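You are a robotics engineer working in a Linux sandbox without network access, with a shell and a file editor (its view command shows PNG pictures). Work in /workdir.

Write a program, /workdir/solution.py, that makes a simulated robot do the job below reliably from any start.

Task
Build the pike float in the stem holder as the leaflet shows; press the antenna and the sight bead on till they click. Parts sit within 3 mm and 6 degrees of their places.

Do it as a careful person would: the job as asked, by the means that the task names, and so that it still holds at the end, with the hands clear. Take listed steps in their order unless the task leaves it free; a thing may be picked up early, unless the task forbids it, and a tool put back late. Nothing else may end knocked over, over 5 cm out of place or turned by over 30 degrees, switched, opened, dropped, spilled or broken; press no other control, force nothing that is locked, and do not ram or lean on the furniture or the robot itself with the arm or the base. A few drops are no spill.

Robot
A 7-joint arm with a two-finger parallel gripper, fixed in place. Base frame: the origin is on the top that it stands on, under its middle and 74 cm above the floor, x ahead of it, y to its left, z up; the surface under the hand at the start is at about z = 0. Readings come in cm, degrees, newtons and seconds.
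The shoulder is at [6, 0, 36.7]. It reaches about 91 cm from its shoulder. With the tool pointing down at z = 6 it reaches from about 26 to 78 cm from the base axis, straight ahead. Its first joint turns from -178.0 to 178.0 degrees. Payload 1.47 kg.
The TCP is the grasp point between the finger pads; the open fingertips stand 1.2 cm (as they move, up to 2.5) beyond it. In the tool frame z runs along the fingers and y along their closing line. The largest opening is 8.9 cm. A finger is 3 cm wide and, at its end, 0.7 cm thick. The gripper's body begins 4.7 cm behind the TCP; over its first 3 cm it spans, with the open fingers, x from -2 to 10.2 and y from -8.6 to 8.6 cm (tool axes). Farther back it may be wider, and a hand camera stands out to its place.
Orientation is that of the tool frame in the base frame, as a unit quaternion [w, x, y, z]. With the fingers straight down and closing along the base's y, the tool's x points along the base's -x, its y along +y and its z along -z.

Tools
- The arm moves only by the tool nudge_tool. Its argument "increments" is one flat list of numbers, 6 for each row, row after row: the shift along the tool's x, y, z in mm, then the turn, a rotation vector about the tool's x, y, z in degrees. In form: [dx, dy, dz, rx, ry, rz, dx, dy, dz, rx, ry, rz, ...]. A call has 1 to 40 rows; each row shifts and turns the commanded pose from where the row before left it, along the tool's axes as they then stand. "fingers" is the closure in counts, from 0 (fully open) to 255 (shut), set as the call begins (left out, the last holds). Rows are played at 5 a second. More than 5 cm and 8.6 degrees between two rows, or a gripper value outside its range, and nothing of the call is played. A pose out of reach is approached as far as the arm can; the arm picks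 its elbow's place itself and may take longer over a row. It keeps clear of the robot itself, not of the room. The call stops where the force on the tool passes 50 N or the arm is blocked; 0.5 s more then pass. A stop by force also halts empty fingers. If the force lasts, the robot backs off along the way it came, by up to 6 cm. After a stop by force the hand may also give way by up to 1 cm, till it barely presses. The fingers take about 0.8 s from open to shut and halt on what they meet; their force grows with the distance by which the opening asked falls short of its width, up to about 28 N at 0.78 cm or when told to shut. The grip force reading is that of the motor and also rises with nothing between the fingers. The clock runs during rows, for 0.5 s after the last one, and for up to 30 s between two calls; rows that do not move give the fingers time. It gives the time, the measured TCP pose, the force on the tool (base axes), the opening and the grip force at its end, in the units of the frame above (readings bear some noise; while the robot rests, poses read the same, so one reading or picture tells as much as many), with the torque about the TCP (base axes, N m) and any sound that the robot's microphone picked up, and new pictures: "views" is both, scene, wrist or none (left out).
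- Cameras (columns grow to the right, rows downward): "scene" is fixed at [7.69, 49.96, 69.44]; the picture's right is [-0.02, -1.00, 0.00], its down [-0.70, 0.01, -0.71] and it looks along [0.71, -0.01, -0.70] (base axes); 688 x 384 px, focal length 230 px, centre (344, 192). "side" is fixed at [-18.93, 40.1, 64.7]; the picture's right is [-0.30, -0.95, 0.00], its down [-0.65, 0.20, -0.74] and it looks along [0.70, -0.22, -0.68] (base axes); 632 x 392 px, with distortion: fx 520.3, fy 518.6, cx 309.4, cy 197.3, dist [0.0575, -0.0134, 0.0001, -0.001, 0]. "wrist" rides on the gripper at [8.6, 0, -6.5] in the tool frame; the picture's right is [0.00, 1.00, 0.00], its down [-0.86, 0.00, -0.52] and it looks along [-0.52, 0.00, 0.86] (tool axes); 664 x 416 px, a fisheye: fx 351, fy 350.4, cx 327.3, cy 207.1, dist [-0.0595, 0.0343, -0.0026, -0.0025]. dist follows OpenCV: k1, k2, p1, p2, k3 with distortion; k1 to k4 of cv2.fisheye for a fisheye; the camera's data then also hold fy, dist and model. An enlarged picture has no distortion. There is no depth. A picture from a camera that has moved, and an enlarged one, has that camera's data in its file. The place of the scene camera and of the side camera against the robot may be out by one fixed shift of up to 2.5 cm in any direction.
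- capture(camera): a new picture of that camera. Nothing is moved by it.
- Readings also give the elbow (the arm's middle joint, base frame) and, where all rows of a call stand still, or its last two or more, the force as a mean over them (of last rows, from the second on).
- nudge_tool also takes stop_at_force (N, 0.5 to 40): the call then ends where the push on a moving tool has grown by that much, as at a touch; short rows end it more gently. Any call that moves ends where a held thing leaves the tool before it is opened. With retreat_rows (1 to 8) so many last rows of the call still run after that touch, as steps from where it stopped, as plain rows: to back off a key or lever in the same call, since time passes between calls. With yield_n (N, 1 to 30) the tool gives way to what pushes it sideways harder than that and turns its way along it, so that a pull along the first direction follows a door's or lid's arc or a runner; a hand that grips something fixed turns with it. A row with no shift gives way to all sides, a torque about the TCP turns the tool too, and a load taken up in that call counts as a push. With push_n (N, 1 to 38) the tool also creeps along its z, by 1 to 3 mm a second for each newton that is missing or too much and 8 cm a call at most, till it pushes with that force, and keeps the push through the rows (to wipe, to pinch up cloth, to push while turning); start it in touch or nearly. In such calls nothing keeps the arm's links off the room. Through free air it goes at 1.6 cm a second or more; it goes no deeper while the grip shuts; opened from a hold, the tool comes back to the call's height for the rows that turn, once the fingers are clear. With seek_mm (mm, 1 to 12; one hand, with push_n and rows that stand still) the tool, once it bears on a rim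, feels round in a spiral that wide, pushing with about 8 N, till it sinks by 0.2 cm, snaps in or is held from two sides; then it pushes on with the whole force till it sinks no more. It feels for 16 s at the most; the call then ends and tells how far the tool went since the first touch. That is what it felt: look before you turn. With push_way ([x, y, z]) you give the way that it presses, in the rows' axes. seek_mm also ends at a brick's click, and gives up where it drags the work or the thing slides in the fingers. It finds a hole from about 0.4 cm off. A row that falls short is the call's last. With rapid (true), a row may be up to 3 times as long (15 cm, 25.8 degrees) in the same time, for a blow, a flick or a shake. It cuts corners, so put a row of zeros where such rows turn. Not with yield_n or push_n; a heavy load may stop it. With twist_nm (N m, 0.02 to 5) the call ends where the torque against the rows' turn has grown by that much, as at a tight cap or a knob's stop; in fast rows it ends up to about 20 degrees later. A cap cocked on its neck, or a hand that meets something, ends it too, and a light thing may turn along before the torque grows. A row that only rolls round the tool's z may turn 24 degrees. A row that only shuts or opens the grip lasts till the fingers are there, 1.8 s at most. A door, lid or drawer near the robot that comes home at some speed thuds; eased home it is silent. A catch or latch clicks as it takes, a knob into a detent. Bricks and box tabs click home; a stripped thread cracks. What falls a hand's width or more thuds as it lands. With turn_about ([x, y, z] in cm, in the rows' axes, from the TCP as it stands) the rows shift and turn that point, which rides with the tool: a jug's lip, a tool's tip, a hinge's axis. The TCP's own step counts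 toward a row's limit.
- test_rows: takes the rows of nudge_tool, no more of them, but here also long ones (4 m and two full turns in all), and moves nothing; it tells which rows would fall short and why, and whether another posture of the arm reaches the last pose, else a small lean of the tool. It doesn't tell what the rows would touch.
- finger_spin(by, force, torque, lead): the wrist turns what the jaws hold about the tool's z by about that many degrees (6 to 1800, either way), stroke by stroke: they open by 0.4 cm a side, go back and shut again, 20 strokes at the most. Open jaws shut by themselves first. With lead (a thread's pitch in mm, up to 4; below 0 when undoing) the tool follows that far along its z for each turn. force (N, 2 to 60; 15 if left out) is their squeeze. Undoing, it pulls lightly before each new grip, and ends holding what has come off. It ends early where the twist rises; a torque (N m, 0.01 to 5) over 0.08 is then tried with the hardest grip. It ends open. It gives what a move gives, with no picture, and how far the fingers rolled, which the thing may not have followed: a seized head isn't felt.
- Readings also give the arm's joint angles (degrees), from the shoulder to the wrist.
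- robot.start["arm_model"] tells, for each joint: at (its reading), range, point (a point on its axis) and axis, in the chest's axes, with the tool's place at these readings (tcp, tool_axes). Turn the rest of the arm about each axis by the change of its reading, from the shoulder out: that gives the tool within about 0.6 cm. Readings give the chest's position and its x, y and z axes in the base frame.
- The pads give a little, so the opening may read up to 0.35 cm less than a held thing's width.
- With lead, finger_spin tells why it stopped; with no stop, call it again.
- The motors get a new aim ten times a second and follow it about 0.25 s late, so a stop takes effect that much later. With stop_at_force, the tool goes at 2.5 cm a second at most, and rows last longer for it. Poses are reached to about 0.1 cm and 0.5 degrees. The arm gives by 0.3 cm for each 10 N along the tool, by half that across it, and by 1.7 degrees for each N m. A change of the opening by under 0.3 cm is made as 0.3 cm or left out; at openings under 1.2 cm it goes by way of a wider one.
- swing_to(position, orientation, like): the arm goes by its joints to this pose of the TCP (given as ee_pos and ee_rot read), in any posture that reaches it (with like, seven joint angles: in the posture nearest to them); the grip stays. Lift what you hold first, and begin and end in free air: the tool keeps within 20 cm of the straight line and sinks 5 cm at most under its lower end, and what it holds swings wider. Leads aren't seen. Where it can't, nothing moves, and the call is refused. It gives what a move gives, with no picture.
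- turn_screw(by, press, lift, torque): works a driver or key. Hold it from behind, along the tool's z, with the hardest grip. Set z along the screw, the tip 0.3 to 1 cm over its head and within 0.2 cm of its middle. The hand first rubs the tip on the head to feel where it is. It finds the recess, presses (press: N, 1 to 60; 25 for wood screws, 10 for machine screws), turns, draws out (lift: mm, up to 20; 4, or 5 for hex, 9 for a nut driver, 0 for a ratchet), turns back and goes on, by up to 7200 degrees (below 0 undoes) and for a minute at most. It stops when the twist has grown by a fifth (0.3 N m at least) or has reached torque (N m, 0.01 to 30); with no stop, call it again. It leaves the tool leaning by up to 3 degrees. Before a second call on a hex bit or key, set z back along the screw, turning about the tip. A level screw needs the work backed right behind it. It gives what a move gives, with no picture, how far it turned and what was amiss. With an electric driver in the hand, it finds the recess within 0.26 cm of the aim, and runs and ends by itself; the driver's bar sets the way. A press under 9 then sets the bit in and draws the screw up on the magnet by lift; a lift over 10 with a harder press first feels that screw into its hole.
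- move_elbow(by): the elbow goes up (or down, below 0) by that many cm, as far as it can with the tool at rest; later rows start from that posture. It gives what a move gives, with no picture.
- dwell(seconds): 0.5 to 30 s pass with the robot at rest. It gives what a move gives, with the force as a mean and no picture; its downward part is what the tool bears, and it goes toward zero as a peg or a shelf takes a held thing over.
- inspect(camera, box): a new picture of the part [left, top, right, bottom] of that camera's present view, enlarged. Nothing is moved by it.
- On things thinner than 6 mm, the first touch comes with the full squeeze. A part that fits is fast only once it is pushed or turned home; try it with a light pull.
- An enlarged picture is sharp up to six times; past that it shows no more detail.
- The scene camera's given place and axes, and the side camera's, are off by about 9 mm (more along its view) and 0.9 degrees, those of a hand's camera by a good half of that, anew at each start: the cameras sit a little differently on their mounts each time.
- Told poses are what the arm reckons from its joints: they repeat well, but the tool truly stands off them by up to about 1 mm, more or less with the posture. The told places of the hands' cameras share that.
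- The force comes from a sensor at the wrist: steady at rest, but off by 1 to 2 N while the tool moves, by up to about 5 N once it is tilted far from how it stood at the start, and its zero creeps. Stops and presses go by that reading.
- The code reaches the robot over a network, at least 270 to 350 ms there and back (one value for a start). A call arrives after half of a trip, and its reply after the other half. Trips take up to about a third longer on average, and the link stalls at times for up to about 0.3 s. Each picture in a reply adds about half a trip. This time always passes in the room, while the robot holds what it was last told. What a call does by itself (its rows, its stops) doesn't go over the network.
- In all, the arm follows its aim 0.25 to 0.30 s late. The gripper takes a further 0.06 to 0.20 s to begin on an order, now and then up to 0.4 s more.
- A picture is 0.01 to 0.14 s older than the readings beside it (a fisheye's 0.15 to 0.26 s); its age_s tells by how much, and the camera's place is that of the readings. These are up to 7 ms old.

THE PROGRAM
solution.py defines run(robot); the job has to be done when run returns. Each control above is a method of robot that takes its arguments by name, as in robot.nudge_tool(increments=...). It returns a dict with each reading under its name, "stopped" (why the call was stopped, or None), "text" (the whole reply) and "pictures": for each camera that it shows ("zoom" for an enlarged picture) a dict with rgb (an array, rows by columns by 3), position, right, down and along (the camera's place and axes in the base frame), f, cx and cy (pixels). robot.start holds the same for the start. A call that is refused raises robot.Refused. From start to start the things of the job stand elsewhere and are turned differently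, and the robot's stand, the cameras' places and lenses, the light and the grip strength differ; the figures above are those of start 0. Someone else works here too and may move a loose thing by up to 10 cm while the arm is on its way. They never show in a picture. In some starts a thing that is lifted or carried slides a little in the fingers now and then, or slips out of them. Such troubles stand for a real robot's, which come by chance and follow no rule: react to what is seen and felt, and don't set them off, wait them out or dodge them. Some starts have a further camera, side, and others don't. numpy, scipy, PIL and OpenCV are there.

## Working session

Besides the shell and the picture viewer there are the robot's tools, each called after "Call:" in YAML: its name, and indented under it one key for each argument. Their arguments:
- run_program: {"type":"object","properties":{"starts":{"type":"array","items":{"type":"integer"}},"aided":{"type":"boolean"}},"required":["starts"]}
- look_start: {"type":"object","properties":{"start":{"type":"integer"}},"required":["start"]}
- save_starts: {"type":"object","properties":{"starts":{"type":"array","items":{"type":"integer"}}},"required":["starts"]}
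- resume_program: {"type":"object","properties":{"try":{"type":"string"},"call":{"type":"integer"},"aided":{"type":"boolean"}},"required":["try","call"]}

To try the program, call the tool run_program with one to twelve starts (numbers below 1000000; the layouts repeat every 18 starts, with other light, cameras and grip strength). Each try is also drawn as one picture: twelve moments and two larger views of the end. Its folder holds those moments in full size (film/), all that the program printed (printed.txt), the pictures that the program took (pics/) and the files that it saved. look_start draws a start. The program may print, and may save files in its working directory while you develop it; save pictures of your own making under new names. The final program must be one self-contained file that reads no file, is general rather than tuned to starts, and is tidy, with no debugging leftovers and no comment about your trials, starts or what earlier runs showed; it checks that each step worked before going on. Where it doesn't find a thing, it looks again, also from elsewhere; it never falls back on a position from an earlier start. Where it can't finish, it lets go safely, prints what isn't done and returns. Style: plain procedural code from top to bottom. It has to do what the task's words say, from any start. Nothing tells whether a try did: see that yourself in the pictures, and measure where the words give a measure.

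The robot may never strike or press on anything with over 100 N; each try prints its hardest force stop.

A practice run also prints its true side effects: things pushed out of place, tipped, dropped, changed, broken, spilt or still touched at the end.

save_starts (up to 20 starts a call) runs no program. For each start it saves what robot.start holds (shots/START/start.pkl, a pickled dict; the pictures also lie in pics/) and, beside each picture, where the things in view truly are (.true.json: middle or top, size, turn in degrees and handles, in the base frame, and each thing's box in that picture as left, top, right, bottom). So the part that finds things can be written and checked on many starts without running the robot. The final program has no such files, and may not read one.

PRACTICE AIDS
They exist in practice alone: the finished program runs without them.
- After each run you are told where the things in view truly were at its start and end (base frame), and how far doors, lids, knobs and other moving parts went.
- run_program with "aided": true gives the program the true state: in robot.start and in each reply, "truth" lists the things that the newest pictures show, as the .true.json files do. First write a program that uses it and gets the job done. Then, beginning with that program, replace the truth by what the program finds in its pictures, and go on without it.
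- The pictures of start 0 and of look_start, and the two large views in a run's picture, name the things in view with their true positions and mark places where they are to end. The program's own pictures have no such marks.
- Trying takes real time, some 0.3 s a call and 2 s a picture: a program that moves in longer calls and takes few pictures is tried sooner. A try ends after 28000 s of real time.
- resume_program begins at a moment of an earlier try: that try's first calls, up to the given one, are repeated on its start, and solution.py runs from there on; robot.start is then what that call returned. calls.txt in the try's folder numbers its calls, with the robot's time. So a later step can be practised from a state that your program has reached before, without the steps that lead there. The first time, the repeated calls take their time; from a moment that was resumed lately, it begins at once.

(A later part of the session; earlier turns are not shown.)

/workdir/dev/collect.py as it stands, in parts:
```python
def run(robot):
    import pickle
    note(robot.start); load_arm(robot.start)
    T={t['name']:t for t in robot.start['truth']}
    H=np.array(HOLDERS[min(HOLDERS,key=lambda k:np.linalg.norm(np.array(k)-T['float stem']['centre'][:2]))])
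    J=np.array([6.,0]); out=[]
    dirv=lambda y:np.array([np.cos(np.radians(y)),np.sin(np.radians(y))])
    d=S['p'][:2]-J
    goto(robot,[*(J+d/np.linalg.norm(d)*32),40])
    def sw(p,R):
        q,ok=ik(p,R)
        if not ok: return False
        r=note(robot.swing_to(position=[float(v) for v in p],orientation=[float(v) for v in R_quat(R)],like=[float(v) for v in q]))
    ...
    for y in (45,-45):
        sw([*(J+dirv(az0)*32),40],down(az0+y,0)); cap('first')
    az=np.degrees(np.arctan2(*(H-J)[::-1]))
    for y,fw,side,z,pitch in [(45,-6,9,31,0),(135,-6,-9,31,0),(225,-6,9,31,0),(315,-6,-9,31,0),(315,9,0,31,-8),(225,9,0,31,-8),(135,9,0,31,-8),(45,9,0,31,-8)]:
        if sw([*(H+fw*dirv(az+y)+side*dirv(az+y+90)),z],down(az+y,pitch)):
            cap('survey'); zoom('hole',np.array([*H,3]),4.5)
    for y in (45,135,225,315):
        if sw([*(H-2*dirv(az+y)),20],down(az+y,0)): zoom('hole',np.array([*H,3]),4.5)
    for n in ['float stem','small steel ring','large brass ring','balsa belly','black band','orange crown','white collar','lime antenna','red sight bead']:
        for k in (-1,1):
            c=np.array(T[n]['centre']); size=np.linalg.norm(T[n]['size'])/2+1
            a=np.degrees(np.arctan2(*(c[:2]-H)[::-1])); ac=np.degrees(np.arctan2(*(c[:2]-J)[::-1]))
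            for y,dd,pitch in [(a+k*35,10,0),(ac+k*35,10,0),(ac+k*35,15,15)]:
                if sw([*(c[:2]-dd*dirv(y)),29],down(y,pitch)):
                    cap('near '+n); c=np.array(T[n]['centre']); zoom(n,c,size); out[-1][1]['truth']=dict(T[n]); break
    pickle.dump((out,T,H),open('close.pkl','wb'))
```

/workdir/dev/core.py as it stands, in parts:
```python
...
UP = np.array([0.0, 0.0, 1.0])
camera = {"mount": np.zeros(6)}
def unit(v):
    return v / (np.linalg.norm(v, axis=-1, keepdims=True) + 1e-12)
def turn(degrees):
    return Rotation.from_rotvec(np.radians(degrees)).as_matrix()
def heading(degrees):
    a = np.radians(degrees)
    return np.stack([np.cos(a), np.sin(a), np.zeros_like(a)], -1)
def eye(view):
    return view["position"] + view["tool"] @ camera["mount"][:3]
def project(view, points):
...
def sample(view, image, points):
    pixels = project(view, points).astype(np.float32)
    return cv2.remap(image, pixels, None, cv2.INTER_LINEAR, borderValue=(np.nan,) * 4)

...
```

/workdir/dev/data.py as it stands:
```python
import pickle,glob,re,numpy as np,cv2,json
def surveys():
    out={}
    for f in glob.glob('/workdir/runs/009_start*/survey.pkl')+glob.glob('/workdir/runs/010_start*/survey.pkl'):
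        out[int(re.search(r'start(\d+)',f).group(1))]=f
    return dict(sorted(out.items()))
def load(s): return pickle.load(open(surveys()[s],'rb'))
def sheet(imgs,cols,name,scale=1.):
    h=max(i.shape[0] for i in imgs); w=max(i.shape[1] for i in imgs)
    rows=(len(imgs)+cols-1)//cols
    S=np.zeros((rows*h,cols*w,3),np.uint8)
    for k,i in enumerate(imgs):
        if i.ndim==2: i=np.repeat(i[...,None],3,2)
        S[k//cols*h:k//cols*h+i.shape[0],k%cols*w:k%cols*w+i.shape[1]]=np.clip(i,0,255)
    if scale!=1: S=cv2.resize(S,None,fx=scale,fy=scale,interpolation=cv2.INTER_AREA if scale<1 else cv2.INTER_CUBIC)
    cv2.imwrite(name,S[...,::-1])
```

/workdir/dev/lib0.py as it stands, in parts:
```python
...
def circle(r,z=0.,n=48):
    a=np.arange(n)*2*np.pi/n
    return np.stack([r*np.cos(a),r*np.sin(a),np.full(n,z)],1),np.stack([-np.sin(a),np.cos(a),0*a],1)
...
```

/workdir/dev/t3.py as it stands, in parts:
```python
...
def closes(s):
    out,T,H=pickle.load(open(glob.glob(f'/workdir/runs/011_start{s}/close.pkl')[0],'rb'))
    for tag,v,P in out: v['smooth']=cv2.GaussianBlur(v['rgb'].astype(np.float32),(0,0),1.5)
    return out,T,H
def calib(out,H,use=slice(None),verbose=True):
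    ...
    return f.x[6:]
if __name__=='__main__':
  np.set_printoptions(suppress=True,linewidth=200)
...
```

View /workdir/dev/a.png

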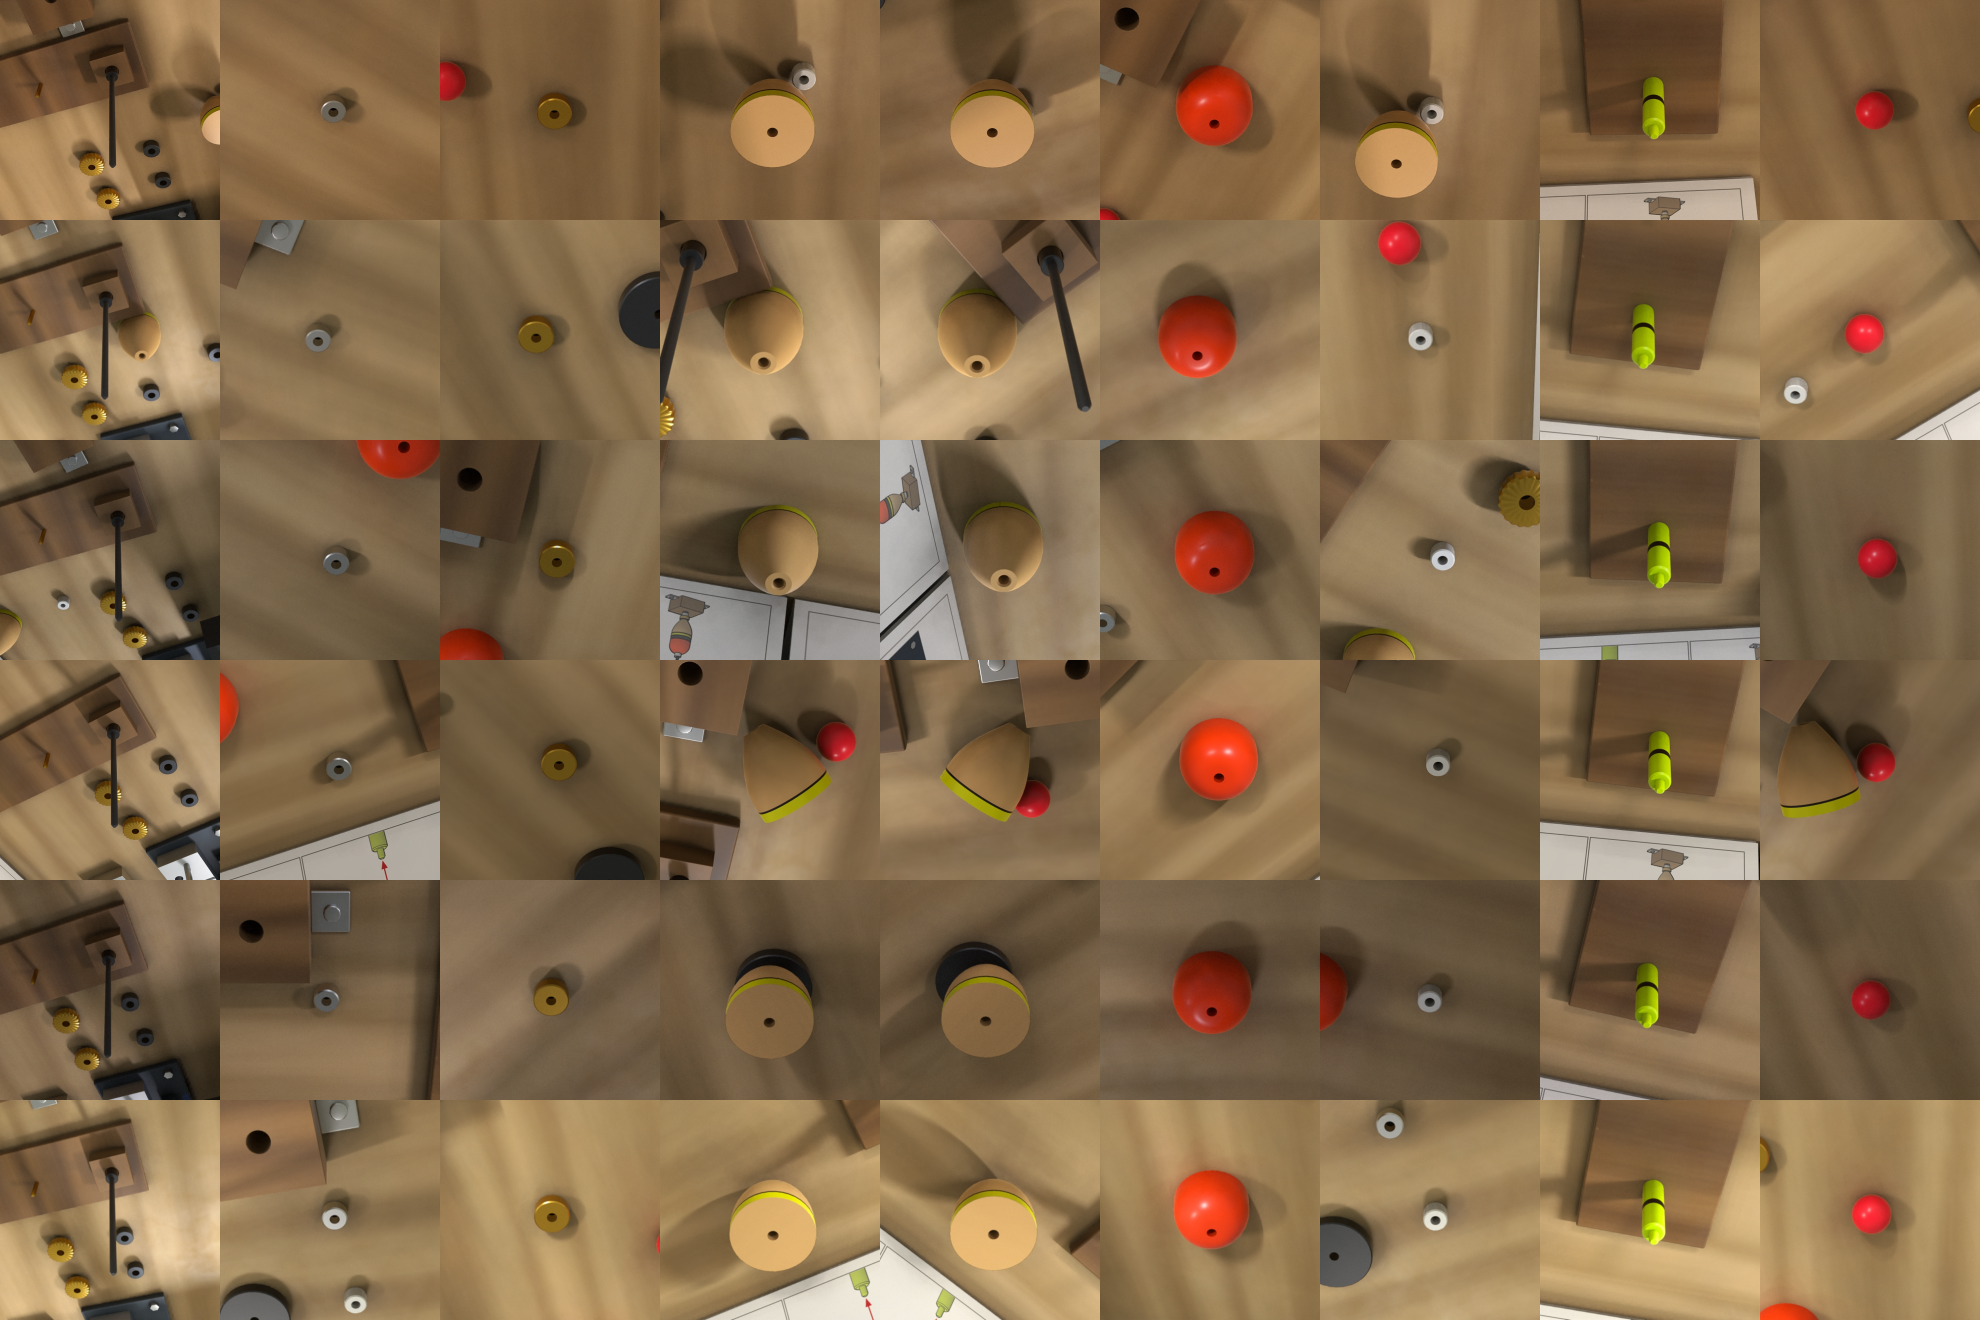

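```bash
cd /workdir/dev; cat >> core.py <<'EOF'

def circles_and_limbs(part, centre, axis, viewpoint):
    profile = np.array(part["profile"]) - [0, part["height"] / 2]
    sight = viewpoint - centre
    out = unit(sight - axis * (sight @ axis) + 1e-6 * np.roll(axis, 1))
    frame = np.array([out, np.cross(axis, out), axis])
    far, high = sight @ out, sight @ axis
    steps = np.diff(profile, axis=0)
    slopes = unit(steps)
    limit = (profile[:-1, 0] - slopes[:, 0] * (profile[:-1, 1] - high) / (slopes[:, 1] + 1e-9)) / far
    points, tangents = [], []
    spacing = part["spacing"]
    for i in part["edges"]:
        r, z = profile[i]
        ring = heading(np.linspace(0, 360, int(np.clip(6 * r / spacing, 20, 48)), endpoint=False))
        facing = np.max([slopes[k, 1] * (far * ring[:, 0] - r) - slopes[k, 0] * (high - z) for k in (i - 1, i) if 0 <= k < len(slopes)], 0)
        ring = ring[facing > 0]
        points.append(r * ring + z * UP)
        tangents.append(np.cross(UP, ring))
    for i in np.flatnonzero(abs(limit) < 1):
        count = int(np.ceil(np.linalg.norm(steps[i]) / spacing))
        r, z = (profile[i] + steps[i] * (np.arange(count)[:, None] + 0.5) / count).T
        for side in heading(np.degrees(np.arccos(limit[i])) * np.array([-1, 1])):
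            points.append(r[:, None] * side + z[:, None] * UP)
            tangents.append(np.tile(slopes[i, 0] * side + slopes[i, 1] * UP, (count, 1)))
    points, tangents = np.concatenate(points) @ frame, np.concatenate(tangents) @ frame
    return points, unit(np.cross(points - sight, tangents))

def edge_offsets(view, points, normals, window):
    pixel = np.linalg.norm(points.mean(0) - eye(view)) / view["f"]
    offsets = np.arange(-int(2.5 * window / pixel) - 3, int(2.5 * window / pixel) + 4) * pixel
    line = sample(view, view["smooth"], points[:, None] + normals[:, None] * offsets[:, None])
    slope = np.nan_to_num(np.linalg.norm(np.gradient(line, axis=1), axis=2))
    k = (slope * np.exp(-0.5 * (offsets / window) ** 2))[:, 1:-1].argmax(1) + 1
    a, b, c = (slope[np.arange(len(k)), k + i] for i in (-1, 0, 1))
    return offsets[k] + pixel * np.clip((a - c) / (2 * (a - 2 * b + c) - 1e-9), -1, 1), b / (b + 3)

def refine(part, views, centre, axis, reach, shift=1.0, lean=10.0):
    first = centre, axis
    stiffness = 0.02 / np.r_[np.ones(3) * shift, np.radians([lean] * 3)]
    for window in np.r_[np.geomspace(reach, 0.025, 10), 0.025, 0.025]:
        rows, gaps = [], []
        for view in views:
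            points, normals = circles_and_limbs(part, centre, axis, eye(view))
            gap, strength = edge_offsets(view, centre + points, normals, window)
            weight = strength / np.sqrt(1 + (gap / window) ** 2)
            rows.append(np.c_[normals, np.cross(points, normals)] * weight[:, None])
            gaps.append(gap * weight)
        hold = stiffness * window / 0.01
        back = np.r_[first[0] - centre, np.cross(axis, first[1])]
        step = np.linalg.lstsq(np.vstack(rows + [np.diag(hold)]), np.concatenate(gaps + [hold * back]), rcond=None)[0]
        centre, axis = centre + step[:3], turn(np.degrees(step[3:])) @ axis
    return centre, axis, np.mean(weight ** 2)
EOF
cat > t5.py <<'EOF'
from t3 import *
np.set_printoptions(suppress=True,linewidth=200,precision=3)
def mk(profile,edges,sp):
    return dict(profile=profile,edges=edges,height=max(z for r,z in profile),spacing=sp)
def ring(r,h,b,c): return mk([(b,0),(r-c,0),(r,c),(r,h-c),(r-c,h),(b,h)],[0,2,3,4,5],r/8)
def belly(r0,r1,r2,r3,r4,r5,zs,zl,b): return mk([(b,0),(r0,0),(r1,.8),(r2,1.6),(r3,2.4),(r4,3.3),(r5,zl),(r5,zs),(r5,4.8),(b,4.8)],[0,1,6,7,8,9],.25)
def crown(r0,r1,r2,r3,r4,r5,r6,b): return mk([(b,0),(r0,0),(r0,.6),(r1,1.1),(r2,1.6),(r3,2.1),(r4,2.5),(r5,2.8),(r6,3),(b,3)],[0,1,9],.25)
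def bead(r,zc,b):
    a=np.linspace(-np.arcsin(zc/r),np.pi/2,14)
    return mk([(b,0)]+[(r*np.cos(t),zc+r*np.sin(t)) for t in a],[0,1],.1)
def antenna(r,z1,z2,z3,c,rs,cs,cc): return mk([(.26,0),(r-c,0),(r,c),(r,z1),(r,z2),(r,z3-c),(r-c,z3),(rs,z3),(rs,5.6-cc),(cs,5.6),(0,5.6)],[0,2,3,4,5,8,9],.15)
def stem(rf,zf,r,zc,rt): return mk([(0,0),(rf,0),(rf,zf),(r,zf),(r,zc),(rt,15.2),(0,15.2)],[2,4,5],.3)
M={'small steel ring':(ring,[.735,.9,.29,.06]),'large brass ring':(ring,[1.04,.9,.29,.06]),'black band':(ring,[2.3,.9,.29,.06]),'white collar':(ring,[.7,1.,.29,.06]),
'balsa belly':(belly,[.7,1.25,1.68,1.98,2.2,2.3,4.25,4.13,.29]),'orange crown':(crown,[2.3,2.25,2.08,1.8,1.45,1.1,.7,.29]),'red sight bead':(bead,[1.14,.86,.26]),
'lime antenna':(antenna,[.58,1.9,2.4,4.7,.1,.24,.15,.15]),'float stem':(stem,[.6,2.7,.24,15.0,.12])}
def draw(part,v,c,a):
    im=v['rgb'].copy(); P,n=circles_and_limbs(part,c,a,eye(v))
    for u in project(v,c+P): cv2.circle(im,tuple(int(x*16) for x in u),16,(0,255,255),-1,cv2.LINE_AA,4)
    return im
if __name__=='__main__':
  D=[]
  for s in (19,21,22,30,32,27):
    out,T,H=closes(s); calib(out,H,verbose=False); D.append((s,out,camera['mount'].copy()))
  import sys
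  for name,(f,par) in M.items():
    par=np.array(par); poses={}; ims=[]
    for it in range(5):
        A=[];B=[]
        for s,out,m in D:
            camera['mount'][:]=m; vs=[v for tag,v,P in out if tag==name]; t=vs[-1]['truth']
            part=f(*par)
            if s not in poses:
                a=UP*(1 if t['tilt']<90 else -1)
                if 10<t['tilt']<170: a=unit(np.r_[heading(np.array(133.+0))[:2]*0+[-.68,.73],0])*np.sin(np.radians(73))+UP*np.cos(np.radians(73))
                c=np.array(t['centre'],float)
                if 10<t['tilt']<170:
                    best=[refine(part,vs,c,np.sin(1.27)*heading(np.array(y*1.))+UP*np.cos(1.27),.4) for y in range(0,360,30)]
                    c,a,_=max(best,key=lambda x:x[2])
                poses[s]=c,a
            c,a=poses[s]; c,a,sc=refine(part,vs,c,a,.2 if it==0 else .06,lean=.1 if abs(a[2])>.99 else 10); poses[s]=c,a
            if it==4: print('  ',s,c-t['centre'],np.degrees(np.arccos(a[2])).round(1),round(sc,2),end=';'); ims.append(draw(part,vs[0],c,a))
            for v in vs:
                P,n=circles_and_limbs(part,c,a,eye(v)); w=.06 if it<2 else .03; g,st=edge_offsets(v,c+P,n,w); wt=st/np.sqrt(1+(g/w)**2); J=[]
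                for k in range(len(par)):
                    P2,_=circles_and_limbs(f(*(par+1e-5*np.eye(len(par))[k])),c,a,eye(v)); J.append(((P2-P)*n).sum(1)/1e-5 if P2.shape==P.shape else 0*g)
                E=np.zeros((len(g),18)); i=[d[0] for d in D].index(s); E[:,3*i:3*i+3]=n
                A.append(np.c_[np.array(J).T,E]*wt[:,None]);B.append(g*wt)
        reg=np.eye(len(par)+18)*.7
        if f is ring: reg[1,1]=100
        x=np.linalg.lstsq(np.vstack(A+[reg]),np.concatenate(B+[np.zeros(len(reg))]),rcond=None)[0]; par=par+x[:len(par)]
    print('\n',name,par); M[name]=(f,par); sheet(ims,6,'m_'+name.split()[-1]+name[0]+'.png')
  ims=[cv2.imread('m_'+n.split()[-1]+n[0]+'.png')[...,::-1] for n in M]
  sheet([ims[k][130:534,664*j+130:664*j+534] for k,j in [(0,0),(1,0),(2,0),(3,1),(4,0),(4,2),(4,3),(5,0),(6,0),(7,0)]],5,'a.png')
EOF
python t5.py
```

```text
   19 [-0.013  0.08  -0.104] 0.0 0.39;   21 [-0.305  0.031 -0.109] 0.0 0.46;   22 [-0.033 -0.075 -0.106] 0.0 0.35;   30 [ 0.068  0.082 -0.072] 0.0 0.4;   32 [ 0.067 -0.054 -0.197] 0.0 0.41;   27 [ 0.032 -0.104 -0.105] 0.0 0.47;
 small steel ring [0.73 0.9  0.29 0.01]
   19 [ 0.013  0.007 -0.021] 0.0 0.39;   21 [-0.299 -0.031 -0.115] 0.0 0.4;   22 [-0.1   -0.046  0.007] 0.0 0.41;   30 [ 0.143  0.059 -0.036] 0.0 0.39;   32 [ 0.126 -0.048 -0.044] 0.0 0.41;   27 [ 0.008 -0.122 -0.074] 0.0 0.34;
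 large brass ring [1.044 0.9   0.292 0.034]
   19 [-0.054  0.094 -0.06 ] 0.0 0.45;   21 [-0.286 -0.072 -0.055] 0.0 0.44;   22 [-0.076  0.009 -0.001] 0.0 0.42;   30 [ 0.14   0.111 -0.061] 0.0 0.36;   32 [ 0.102 -0.107  0.025] 0.0 0.23;   27 [ 0.012 -0.09  -0.094] 0.0 0.44;
 black band [2.286 0.9   0.286 0.019]
   19 [ 0.001  0.141 -0.197] 0.0 0.12;   21 [-0.301 -0.041  0.023] 0.0 0.49;   22 [-0.066 -0.054 -0.008] 0.0 0.56;   30 [ 0.082  0.117 -0.009] 0.0 0.56;   32 [ 0.094 -0.058 -0.001] 0.0 0.55;   27 [ 0.066 -0.144 -0.015] 0.0 0.57;
 white collar [0.7   1.    0.289 0.034]
   19 [0.033 0.092 0.029] 0.0 0.62;   21 [-0.201  0.01   0.153] 179.9 0.39;   22 [ 0.035 -0.093  0.009] 179.9 0.44;   30 [0.067 0.054 0.05 ] 72.6 0.58;   32 [ 0.159 -0.055 -0.049] 0.1 0.62;   27 [ 0.024 -0.118  0.016] 0.0 0.39;
 balsa belly [0.699 1.254 1.7   2.068 2.28  2.301 4.221 4.095 0.291]
   19 [-0.006  0.05   0.028] 0.0 0.55;   21 [-0.301 -0.03   0.069] 0.1 0.62;   22 [-0.123 -0.012  0.06 ] 0.0 0.54;   30 [0.076 0.086 0.055] 0.0 0.64;   32 [ 0.128 -0.014  0.039] 0.0 0.6;   27 [ 0.109 -0.139 -0.01 ] 0.1 0.45;
 orange crown [2.295 2.305 2.204 1.799 1.478 1.1   0.7   0.289]
   19 [-0.005 -0.024 -0.052] 0.0 0.58;   21 [-0.295 -0.037 -0.024] 0.0 0.63;   22 [-0.08  -0.047  0.03 ] 0.0 0.56;   30 [ 0.13  0.06 -0.04] 0.0 0.43;   32 [ 0.175 -0.076 -0.034] 0.0 0.5;   27 [ 0.013 -0.075 -0.06 ] 0.0 0.62;
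 red sight bead [1.147 0.864 0.26 ]
   19 [0.011 0.055 0.041] 0.0 0.59;   21 [-0.234 -0.102  0.094] 0.2 0.6;   22 [ 0.004 -0.064  0.036] 0.0 0.59;   30 [0.039 0.041 0.049] 0.1 0.62;   32 [ 0.146 -0.008  0.016] 0.1 0.57;   27 [ 0.057 -0.134 -0.013] 0.0 0.63;
 lime antenna [0.601 2.172 2.65  4.734 0.048 0.237 0.169 0.109]
   19 [0.028 0.085 0.008] 0.1 0.57;   21 [-0.097 -0.042  0.123] 0.3 0.6;   22 [ 0.01  -0.071 -0.009] 0.1 0.5;   30 [ 0.051  0.068 -0.039] 0.1 0.64;   32 [ 0.076 -0.013 -0.115] 0.2 0.57;   27 [ 0.077 -0.12  -0.003] 0.1 0.63;
 float stem [ 0.603  2.675  0.238 14.893  0.123]
```

View /workdir/dev/a.png

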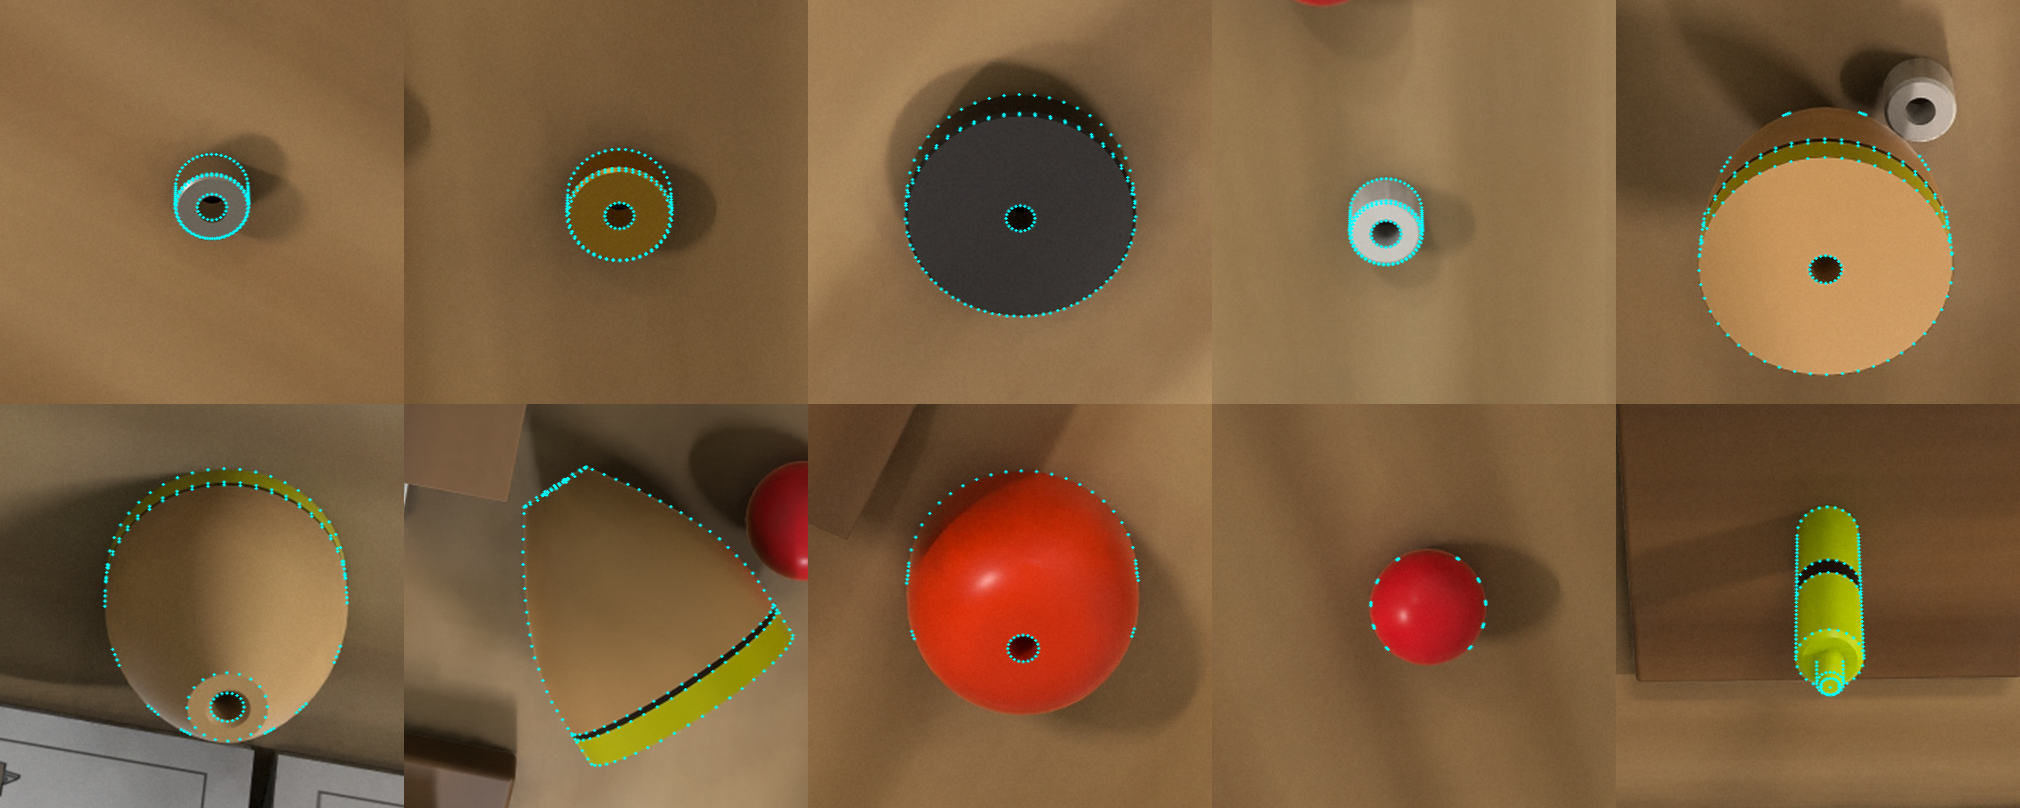

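```bash
cd /workdir/dev; python - <<'EOF'
s=open('core.py').read()
old=s[s.index('    for i in part["edges"]:'):s.index('        points.append(r * ring + z * UP)')]
new='''    for i, (r, z) in enumerate(profile):
        ring = heading(np.linspace(0, 360, int(np.clip(6 * r / spacing, 20, 48)), endpoint=False))
        near = slopes[max(i - 1, 0):i + 1, :, None]
        facing = near[:, 1] * (far * ring[:, 0] - r) > near[:, 0] * (high - z)
        ring = ring[facing.any(0) & (i in part["edges"] or ~facing.all(0))]
'''
open('core.py','w').write(s.replace(old,new))
s=open('t5.py').read()
s=s.replace("[.735,.9,.29,.06]","[.735,.9,.29,.08]").replace("[1.04,.9,.29,.06]","[1.04,.9,.29,.08]").replace("[2.3,.9,.29,.06]","[2.3,.9,.29,.08]").replace("[.7,1.,.29,.06]","[.7,1.,.29,.08]")
s=s.replace("[.58,1.9,2.4,4.7,.1,.24,.15,.15]","[.6,2.17,2.65,4.73,.1,.24,.14,.15]").replace("[.7,1.25,1.68,1.98,2.2,2.3,4.25,4.13,.29]","[.7,1.25,1.7,2.07,2.28,2.3,4.22,4.1,.29]")
open('t5.py','w').write(s)
EOF
python t5.py | grep -v '^   '
cat > t6.py <<'EOF'
from t5 import *
out=[]
for f in glob.glob('../runs/007_start10/holder*.pkl'):
    v,p,R=pickle.load(open(f,'rb')); v['tool']=R; v['smooth']=cv2.GaussianBlur(v['rgb'].astype(np.float32),(0,0),1.5); out.append(('hole',v,None))
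calib(out,[41.45,26.76])
G={'small steel ring':('steelring',2.72-.45),'large brass ring':('brassring',2.72-.45),'black band':('blackband',2.55-.45),'white collar':('whitecollar',2.72-.5),'balsa belly':('balsabelly',5.5-2.4),'orange crown':('orangecrown',1.1),'red sight bead':('sightbead',1.8),'lime antenna':('limeantenna',6-3.8)}
ims=[]
for n,(fn,dz) in G.items():
    v,p,R=pickle.load(open(f'../runs/008_start10/{fn}_over.pkl','rb')); v['tool']=R; v['smooth']=cv2.GaussianBlur(v['rgb'].astype(np.float32),(0,0),1.5)
    f,par=M[n]; part=f(*par)
    c,a,sc=refine(part,[v],p-dz*UP,UP,.15,1,3)
    print(n,R.T@(c-p)-[0,0,dz],np.degrees(R.T@a)[:2],round(sc,2)); ims.append(draw(part,v,c,a))
sheet(ims,4,'a.png',.75)
EOF
python t6.py
```

```text
 small steel ring [0.729 0.9   0.292 0.043]
 large brass ring [1.047 0.9   0.292 0.058]
 black band [2.29  0.9   0.286 0.036]
 white collar [0.7   1.    0.289 0.039]
 balsa belly [0.699 1.249 1.697 2.057 2.278 2.301 4.222 4.095 0.291]
 orange crown [2.296 2.292 2.21  2.007 1.501 1.1   0.7   0.289]
 red sight bead [1.145 0.869 0.26 ]
 lime antenna [0.602 2.182 2.659 4.763 0.069 0.246 0.17  0.131]
 float stem [ 0.602  2.682  0.238 14.901  0.122]
8 [-0.059 -0.15  -0.302  0.502  0.313  0.014 41.454 26.765] rms 0.010 max 0.019 r 0.634 0.004
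small steel ring [ 0.164 -0.008 -0.356] [ 1.064 -0.078] 0.52
large brass ring [ 0.166  0.056 -0.328] [ 0.854 -0.474] 0.55
black band [ 0.144  0.002 -0.278] [0.081 0.152] 0.51
white collar [ 0.084 -0.003 -0.223] [ 0.903 -0.409] 0.47
balsa belly [ 0.135 -0.047 -0.237] [0.42  0.811] 0.58
orange crown [ 0.355 -0.008 -0.572] [5.714 0.33 ] 0.46
red sight bead [ 0.07  -0.023 -0.134] [-0.175  0.281] 0.65
lime antenna [ 0.069 -0.013 -0.177] [-0.915 -0.083] 0.46
```

View /workdir/dev/a.png

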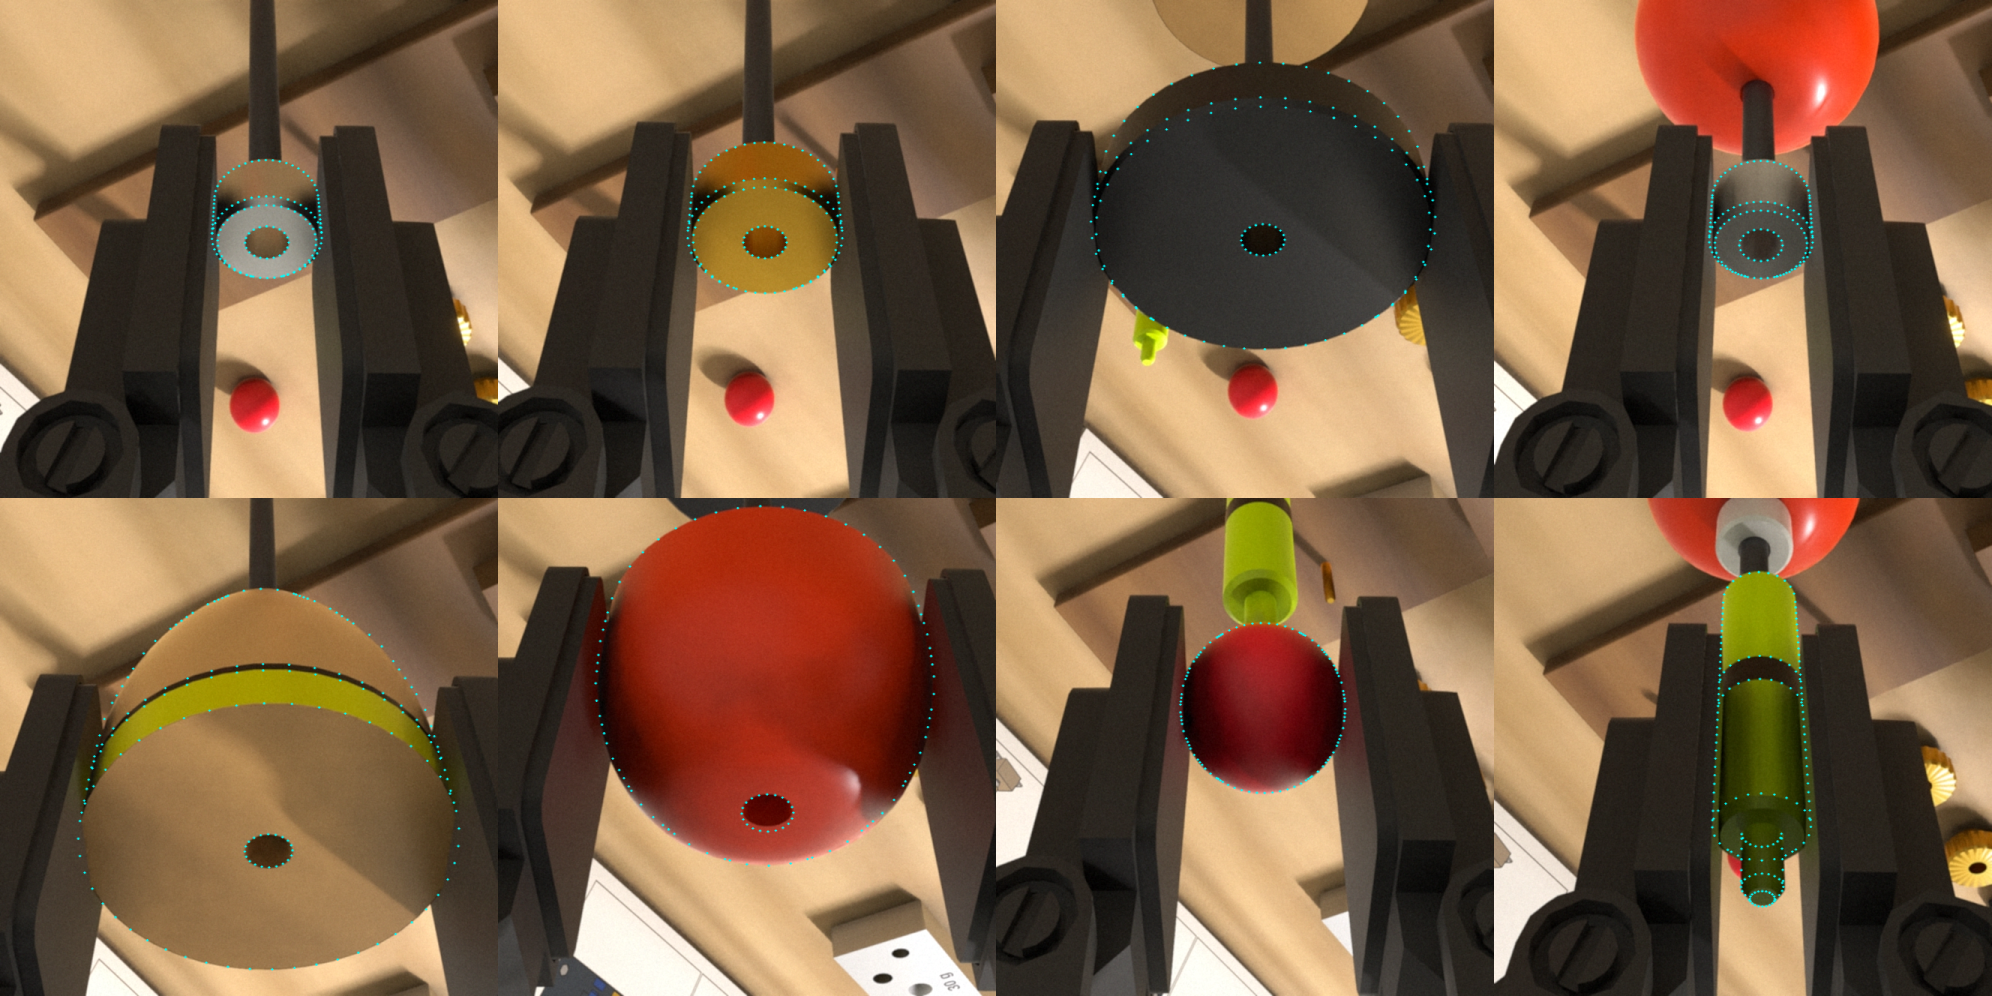

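```bash
cd /workdir/dev; cat > t7.py <<'EOF'
from t5 import *
out=[]
def prep(f):
    v,p,R=pickle.load(open(f,'rb')); v['tool']=R; v['tcp']=p; v['smooth']=cv2.GaussianBlur(v['rgb'].astype(np.float32),(0,0),1.5); return v
for f in glob.glob('../runs/007_start10/holder*.pkl'): out.append(('hole',prep(f),None))
calib(out,[41.45,26.76]); m10=camera['mount'].copy()
D=[]
for s in (19,21,22,30,32,27):
    out,T,H=closes(s); calib(out,H,verbose=False); D.append((s,out,camera['mount'].copy()))
def crown(r0,z0,ht,pw,b):
    t=np.linspace(0,np.arccos((b/r0)**(pw/2)),9); r=r0*np.cos(t)**(2/pw); z=np.sin(t)**(2/pw); z=z0+(ht-z0)*z/z[-1]
    return dict(profile=[(b,0),(r0,0)]+list(zip(r,z)),edges=[0,1,10],height=3.,spacing=.25)
M['orange crown']=(crown,[2.3,.9,3.,2.,.29])
G={'small steel ring':('steelring',2.72-.45),'large brass ring':('brassring',2.72-.45),'black band':('blackband',2.55-.45),'white collar':('whitecollar',2.72-.5),'balsa belly':('balsabelly',5.5-2.4),'orange crown':('orangecrown',1.1),'red sight bead':('sightbead',1.8),'lime antenna':('limeantenna',6-3.8)}
ims=[]
for name,(fn,dz) in G.items():
    f,par=M[name]; par=np.array(par); sets=[]
    for s,out,m in D:
        vs=[v for tag,v,P in out if tag==name]; t=vs[-1]['truth']
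        if t['tilt']==0: sets.append([m,vs,np.array(t['centre'],float)])
    v=prep(f'../runs/008_start10/{fn}_over.pkl'); sets.append([m10,[v],v['tcp']-dz*UP])
    v=prep(f'../runs/007_start10/{name.replace(" ","_")}.pkl')
    if 'bead' not in name: sets.append([m10,[v],np.array(load(10)[1][name]['centre'],float)])
    for it in range(8):
        A=[];B=[];K=len(sets)*3
        for i,st_ in enumerate(sets):
            m,vs,c=st_; camera['mount'][:]=m; part=f(*par)
            c,a,sc=refine(part,vs,c,UP,.2 if it==0 else .05,lean=.02); st_[2]=c
            if it==7 and len(vs)==1:
                ims.append(draw(part,vs[0],c,a)); v=vs[0]
                if np.linalg.norm(c-v['tcp'])<4: print(name,v['tool'].T@(c-v['tcp'])-[0,0,dz],sc)
                else: print('   table z',c[2]-part['height']/2)
            for v in vs:
                P,n=circles_and_limbs(part,c,a,eye(v)); w=.05 if it<3 else .025; g,st=edge_offsets(v,c+P,n,w); wt=st/np.sqrt(1+(g/w)**2)*(3 if len(vs)==1 else 1); J=[]
                for k in range(len(par)):
                    P2,_=circles_and_limbs(f(*(par+1e-6*np.eye(len(par))[k])),c,a,eye(v)); J.append(((P2-P)*n).sum(1)/1e-6 if P2.shape==P.shape else 0*g)
                E=np.zeros((len(g),K)); E[:,3*i:3*i+3]=n
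                A.append(np.c_[np.array(J).T,E]*wt[:,None]);B.append(g*wt)
        reg=np.eye(len(par)+K)*.3
        if f is ring: reg[1,1]=100
        x=np.linalg.lstsq(np.vstack(A+[reg]),np.concatenate(B+[np.zeros(len(reg))]),rcond=None)[0]; par=par+x[:len(par)]
    print('   ->',par)
    if 'crown' in name: print(np.round(f(*par)['profile'],2).tolist())
EOF
python t7.py
```

```text
8 [-0.059 -0.15  -0.302  0.502  0.313  0.014 41.454 26.765] rms 0.010 max 0.019 r 0.634 0.004
small steel ring [-0.005 -0.005 -0.178] 0.5459874036034733
   table z 0.35046180753800354
   -> [0.735 0.9   0.295 0.057]
large brass ring [ 0.082  0.056 -0.235] 0.569794896235148
   table z 0.2345108129373405
   -> [1.048 0.9   0.296 0.066]
black band [ 0.133  0.004 -0.262] 0.5084119666198329
   table z 0.28659113996331514
   -> [2.296 0.9   0.291 0.063]
white collar [-0.023  0.002 -0.103] 0.4904665094441092
   table z 0.2643146277992592
   -> [0.697 1.    0.293 0.052]
balsa belly [ 0.163 -0.026 -0.251] 0.5526344847778438
   table z 0.2752339060000577
   -> [0.7   1.242 1.69  2.046 2.265 2.3   4.2   4.077 0.292]
orange crown [ 0.127 -0.004 -0.272] 0.6356225661901354
   table z 0.2708273480822281
   -> [2.298 0.529 2.98  2.664 0.292]
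[[0.29, 0.0], [2.3, 0.0], [2.3, 0.53], [2.27, 1.23], [2.18, 1.69], [2.02, 2.07], [1.81, 2.38], [1.54, 2.62], [1.21, 2.81], [0.81, 2.93], [0.29, 2.98]]
red sight bead [ 0.034 -0.023 -0.09 ] 0.6565345104919739
   -> [1.145 0.877 0.26 ]
lime antenna [ 0.085 -0.011 -0.19 ] 0.5200679467175162
   table z 1.1870454855363204
   -> [0.602 2.18  2.66  4.754 0.058 0.251 0.166 0.161]
```

```bash
cd /workdir/dev; cat > t8.py <<'EOF'
from t3 import *
np.set_printoptions(suppress=True,linewidth=200,precision=2)
def ring(r,h,top,side): return [(0.29,0,top),(r-.06,0,None),(r,.06,side),(r,h-.06,None),(r-.06,h,top),(.29,h,None)]
P={'small steel ring':ring(.735,.9,'top','side'),'large brass ring':ring(1.05,.9,'top','side'),'black band':ring(2.3,.9,'top','side'),'white collar':ring(.7,1,'top','side'),
'balsa belly':[(r,z,'b') for r,z in [(0.4,0),(0.7,0),(1.24,0.8),(1.69,1.6),(2.05,2.4),(2.27,3.3)]]+[(2.3,4.08,None),(2.3,4.2,'stripe'),(2.3,4.8,'b'),(.29,4.8,None)],
'orange crown':[(r,z,'c') for r,z in [(0.29,0),(2.3,0),(2.3,0.53),(2.27,1.23),(2.18,1.69),(2.02,2.07),(1.81,2.38),(1.54,2.62),(1.21,2.81),(0.81,2.93),(0.29,2.98)]],
'red sight bead':[(1.145*np.cos(t),.87+1.145*np.sin(t),'c') for t in np.linspace(-.86,np.pi/2,8)],
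'lime antenna':[(.6,0,'l'),(.6,2.18,'k'),(.6,2.66,'l'),(.6,4.75,'l'),(.24,4.75,'l'),(.24,5.6,None)],
'float stem':[(.6,0,None),(.24,2.7,'r'),(.24,7,'r'),(.24,11,'r'),(.24,15.2,None)],
'steel spacer':[(1,1,'top'),(.5,1,None)]}
def tint(v,wood,sig):
    L=np.log(cv2.GaussianBlur(v['rgb'].astype(np.float32),(0,0),1)+6)
    F=np.dstack([L[...,0]-L[...,1],L[...,2]-L[...,1],L[...,1]])
    if wood is None:
        m=(F[...,0]>.1)&(F[...,0]<.45)&(F[...,1]<-.2)&(F[...,1]>-.7); return np.median(F[m],0)[:2]
    F[...,:2]-=wood; b=((abs(F[...,0])<.07)&(abs(F[...,1])<.14)).astype(np.float32)+1e-4
    F[...,2]-=cv2.blur(F[...,2]*b,(sig,sig))/cv2.blur(b,(sig,sig)); return F
st={}
for s in (19,21,22,30,32,27):
    out,T,H=closes(s); h=calib(out,H,verbose=False)
    ws=np.array([tint(v,None,0) for tag,v,_ in out if tag in('survey','first')]); wood=np.median(ws,0); print(s,wood,ws.std(0))
    for tag,v,_ in out:
        if tag=='survey': names=list(P); F=tint(v,wood,41); kind='S'
        elif tag in P: names=[tag]; F=tint(v,wood,241); kind='Z'
        else: continue
        for n in names:
            t=T[n]; c=np.array(t['centre'],float)+([-.3,0,0] if s==21 else 0)
            if t['tilt']!=0: continue
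            pr=P[n]; hh=max(p[1] for p in pr); d={}
            for (r0,z0,pt),(r1,z1,_) in zip(pr,pr[1:]):
                if pt is None: continue
                rg=heading(np.arange(0,360,20.)); X=c+rg*(r0+r1)/2+UP*((z0+z1)/2-hh/2); N=unit(rg*(z1-z0)-UP*(r1-r0))
                ok=(unit(eye(v)-X)*N).sum(1)>.35
                if ok.any(): d.setdefault(pt,[]).append(sample(v,F,X[ok][None])[0])
            for pt,x in d.items():
                x=np.median(np.concatenate(x),0)
                if np.isfinite(x).all(): st.setdefault((n,pt,kind),[]).append(x)
for k in sorted(st): x=np.percentile(st[k],[10,50,90] if k[2]=='S' else [0,50,100],axis=0); print(k,len(st[k]),'a',x[:,0],'b',x[:,1],'l',x[:,2])
EOF
python t8.py
```

```text
19 [ 0.26 -0.41] [0.   0.01]
21 [ 0.19 -0.34] [0.   0.01]
22 [ 0.17 -0.3 ] [0.   0.01]
30 [ 0.2  -0.35] [0.   0.01]
32 [ 0.19 -0.31] [0.   0.01]
27 [ 0.19 -0.37] [0.   0.01]
('balsa belly', 'b', 'S') 17 a [0.03 0.04 0.06] b [-0.1  -0.1  -0.06] l [0.09 0.15 0.2 ]
('balsa belly', 'b', 'Z') 6 a [0.01 0.03 0.06] b [-0.11 -0.08 -0.03] l [0.09 0.13 0.18]
('balsa belly', 'stripe', 'S') 11 a [-0.08 -0.04  0.  ] b [-0.74 -0.54 -0.36] l [-0.05  0.16  0.4 ]
('balsa belly', 'stripe', 'Z') 6 a [-0.16 -0.12 -0.05] b [-2.73 -1.89 -0.78] l [-0.02  0.2   0.5 ]
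('black band', 'side', 'S') 22 a [-0.1  -0.03  0.01] b [0.04 0.13 0.23] l [-1.17 -0.97 -0.86]
('black band', 'side', 'Z') 12 a [-0.04 -0.01  0.04] b [-0.06  0.01  0.12] l [-1.26 -0.97 -0.85]
('black band', 'top', 'S') 37 a [-0.21 -0.19  0.05] b [-0.1   0.34  0.37] l [-0.91 -0.65  0.16]
('black band', 'top', 'Z') 12 a [-0.21 -0.19  0.06] b [-0.13  0.35  0.37] l [-0.83 -0.61  0.15]
('float stem', 'r', 'S') 26 a [-0.07 -0.03  0.  ] b [0.07 0.11 0.19] l [-0.81 -0.63 -0.36]
('float stem', 'r', 'Z') 12 a [-0.08 -0.07 -0.03] b [0.15 0.19 0.21] l [-1.2  -1.05 -0.81]
('large brass ring', 'side', 'S') 21 a [0.07 0.11 0.16] b [-0.66 -0.52 -0.42] l [-0.54 -0.39 -0.17]
('large brass ring', 'side', 'Z') 12 a [0.14 0.23 0.26] b [-1.04 -0.97 -0.79] l [-0.81 -0.54 -0.21]
('large brass ring', 'top', 'S') 37 a [0.04 0.05 0.07] b [-0.76 -0.7  -0.58] l [-0.3  -0.16 -0.05]
('large brass ring', 'top', 'Z') 12 a [0.05 0.05 0.09] b [-0.85 -0.8  -0.64] l [-0.38 -0.15  0.06]
('lime antenna', 'k', 'S') 38 a [-0.33 -0.29 -0.25] b [-1.99 -1.59 -1.26] l [-0.29  0.06  0.35]
('lime antenna', 'k', 'Z') 12 a [-0.28  0.16  0.21] b [-1.69 -0.36 -0.14] l [-1.52 -1.24  0.15]
('lime antenna', 'l', 'S') 37 a [-0.33 -0.31 -0.27] b [-1.88 -1.6  -1.06] l [0.17 0.41 0.56]
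('lime antenna', 'l', 'Z') 12 a [-0.35 -0.34 -0.31] b [-2.93 -2.61 -2.22] l [0.19 0.42 0.61]
('orange crown', 'c', 'S') 38 a [1.01 1.09 1.12] b [-0.45 -0.36 -0.21] l [-0.67 -0.59 -0.54]
('orange crown', 'c', 'Z') 12 a [1.02 1.08 1.11] b [-0.48 -0.35 -0.26] l [-0.71 -0.61 -0.52]
('red sight bead', 'c', 'S') 35 a [1.05 1.26 1.42] b [0.32 0.45 0.51] l [-0.96 -0.89 -0.78]
('red sight bead', 'c', 'Z') 12 a [1.29 1.47 1.55] b [0.42 0.54 0.59] l [-1.11 -1.04 -0.91]
('small steel ring', 'side', 'S') 29 a [-0.13 -0.08 -0.03] b [0.06 0.15 0.25] l [-0.4  -0.23 -0.  ]
('small steel ring', 'side', 'Z') 12 a [-0.02 -0.    0.05] b [-0.05 -0.02  0.03] l [-0.37 -0.31 -0.25]
('small steel ring', 'top', 'S') 42 a [-0.17 -0.17 -0.14] b [0.24 0.26 0.3 ] l [-0.1  -0.02  0.16]
('small steel ring', 'top', 'Z') 12 a [-0.22 -0.2  -0.17] b [0.29 0.29 0.34] l [-0.06  0.06  0.5 ]
('steel spacer', 'top', 'S') 31 a [-0.18 -0.15 -0.07] b [0.13 0.29 0.36] l [-0.65 -0.48  0.05]
('white collar', 'side', 'S') 28 a [-0.14 -0.09 -0.06] b [0.14 0.18 0.25] l [-0.58 -0.22  0.14]
('white collar', 'side', 'Z') 12 a [-0.13 -0.11  0.02] b [-0.05  0.19  0.25] l [-0.49 -0.1   0.27]
('white collar', 'top', 'S') 37 a [-0.17 -0.16 -0.13] b [0.25 0.28 0.29] l [0.21 0.36 0.43]
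('white collar', 'top', 'Z') 12 a [-0.19 -0.18  0.02] b [-0.04  0.3   0.33] l [0.19 0.52 0.58]
```

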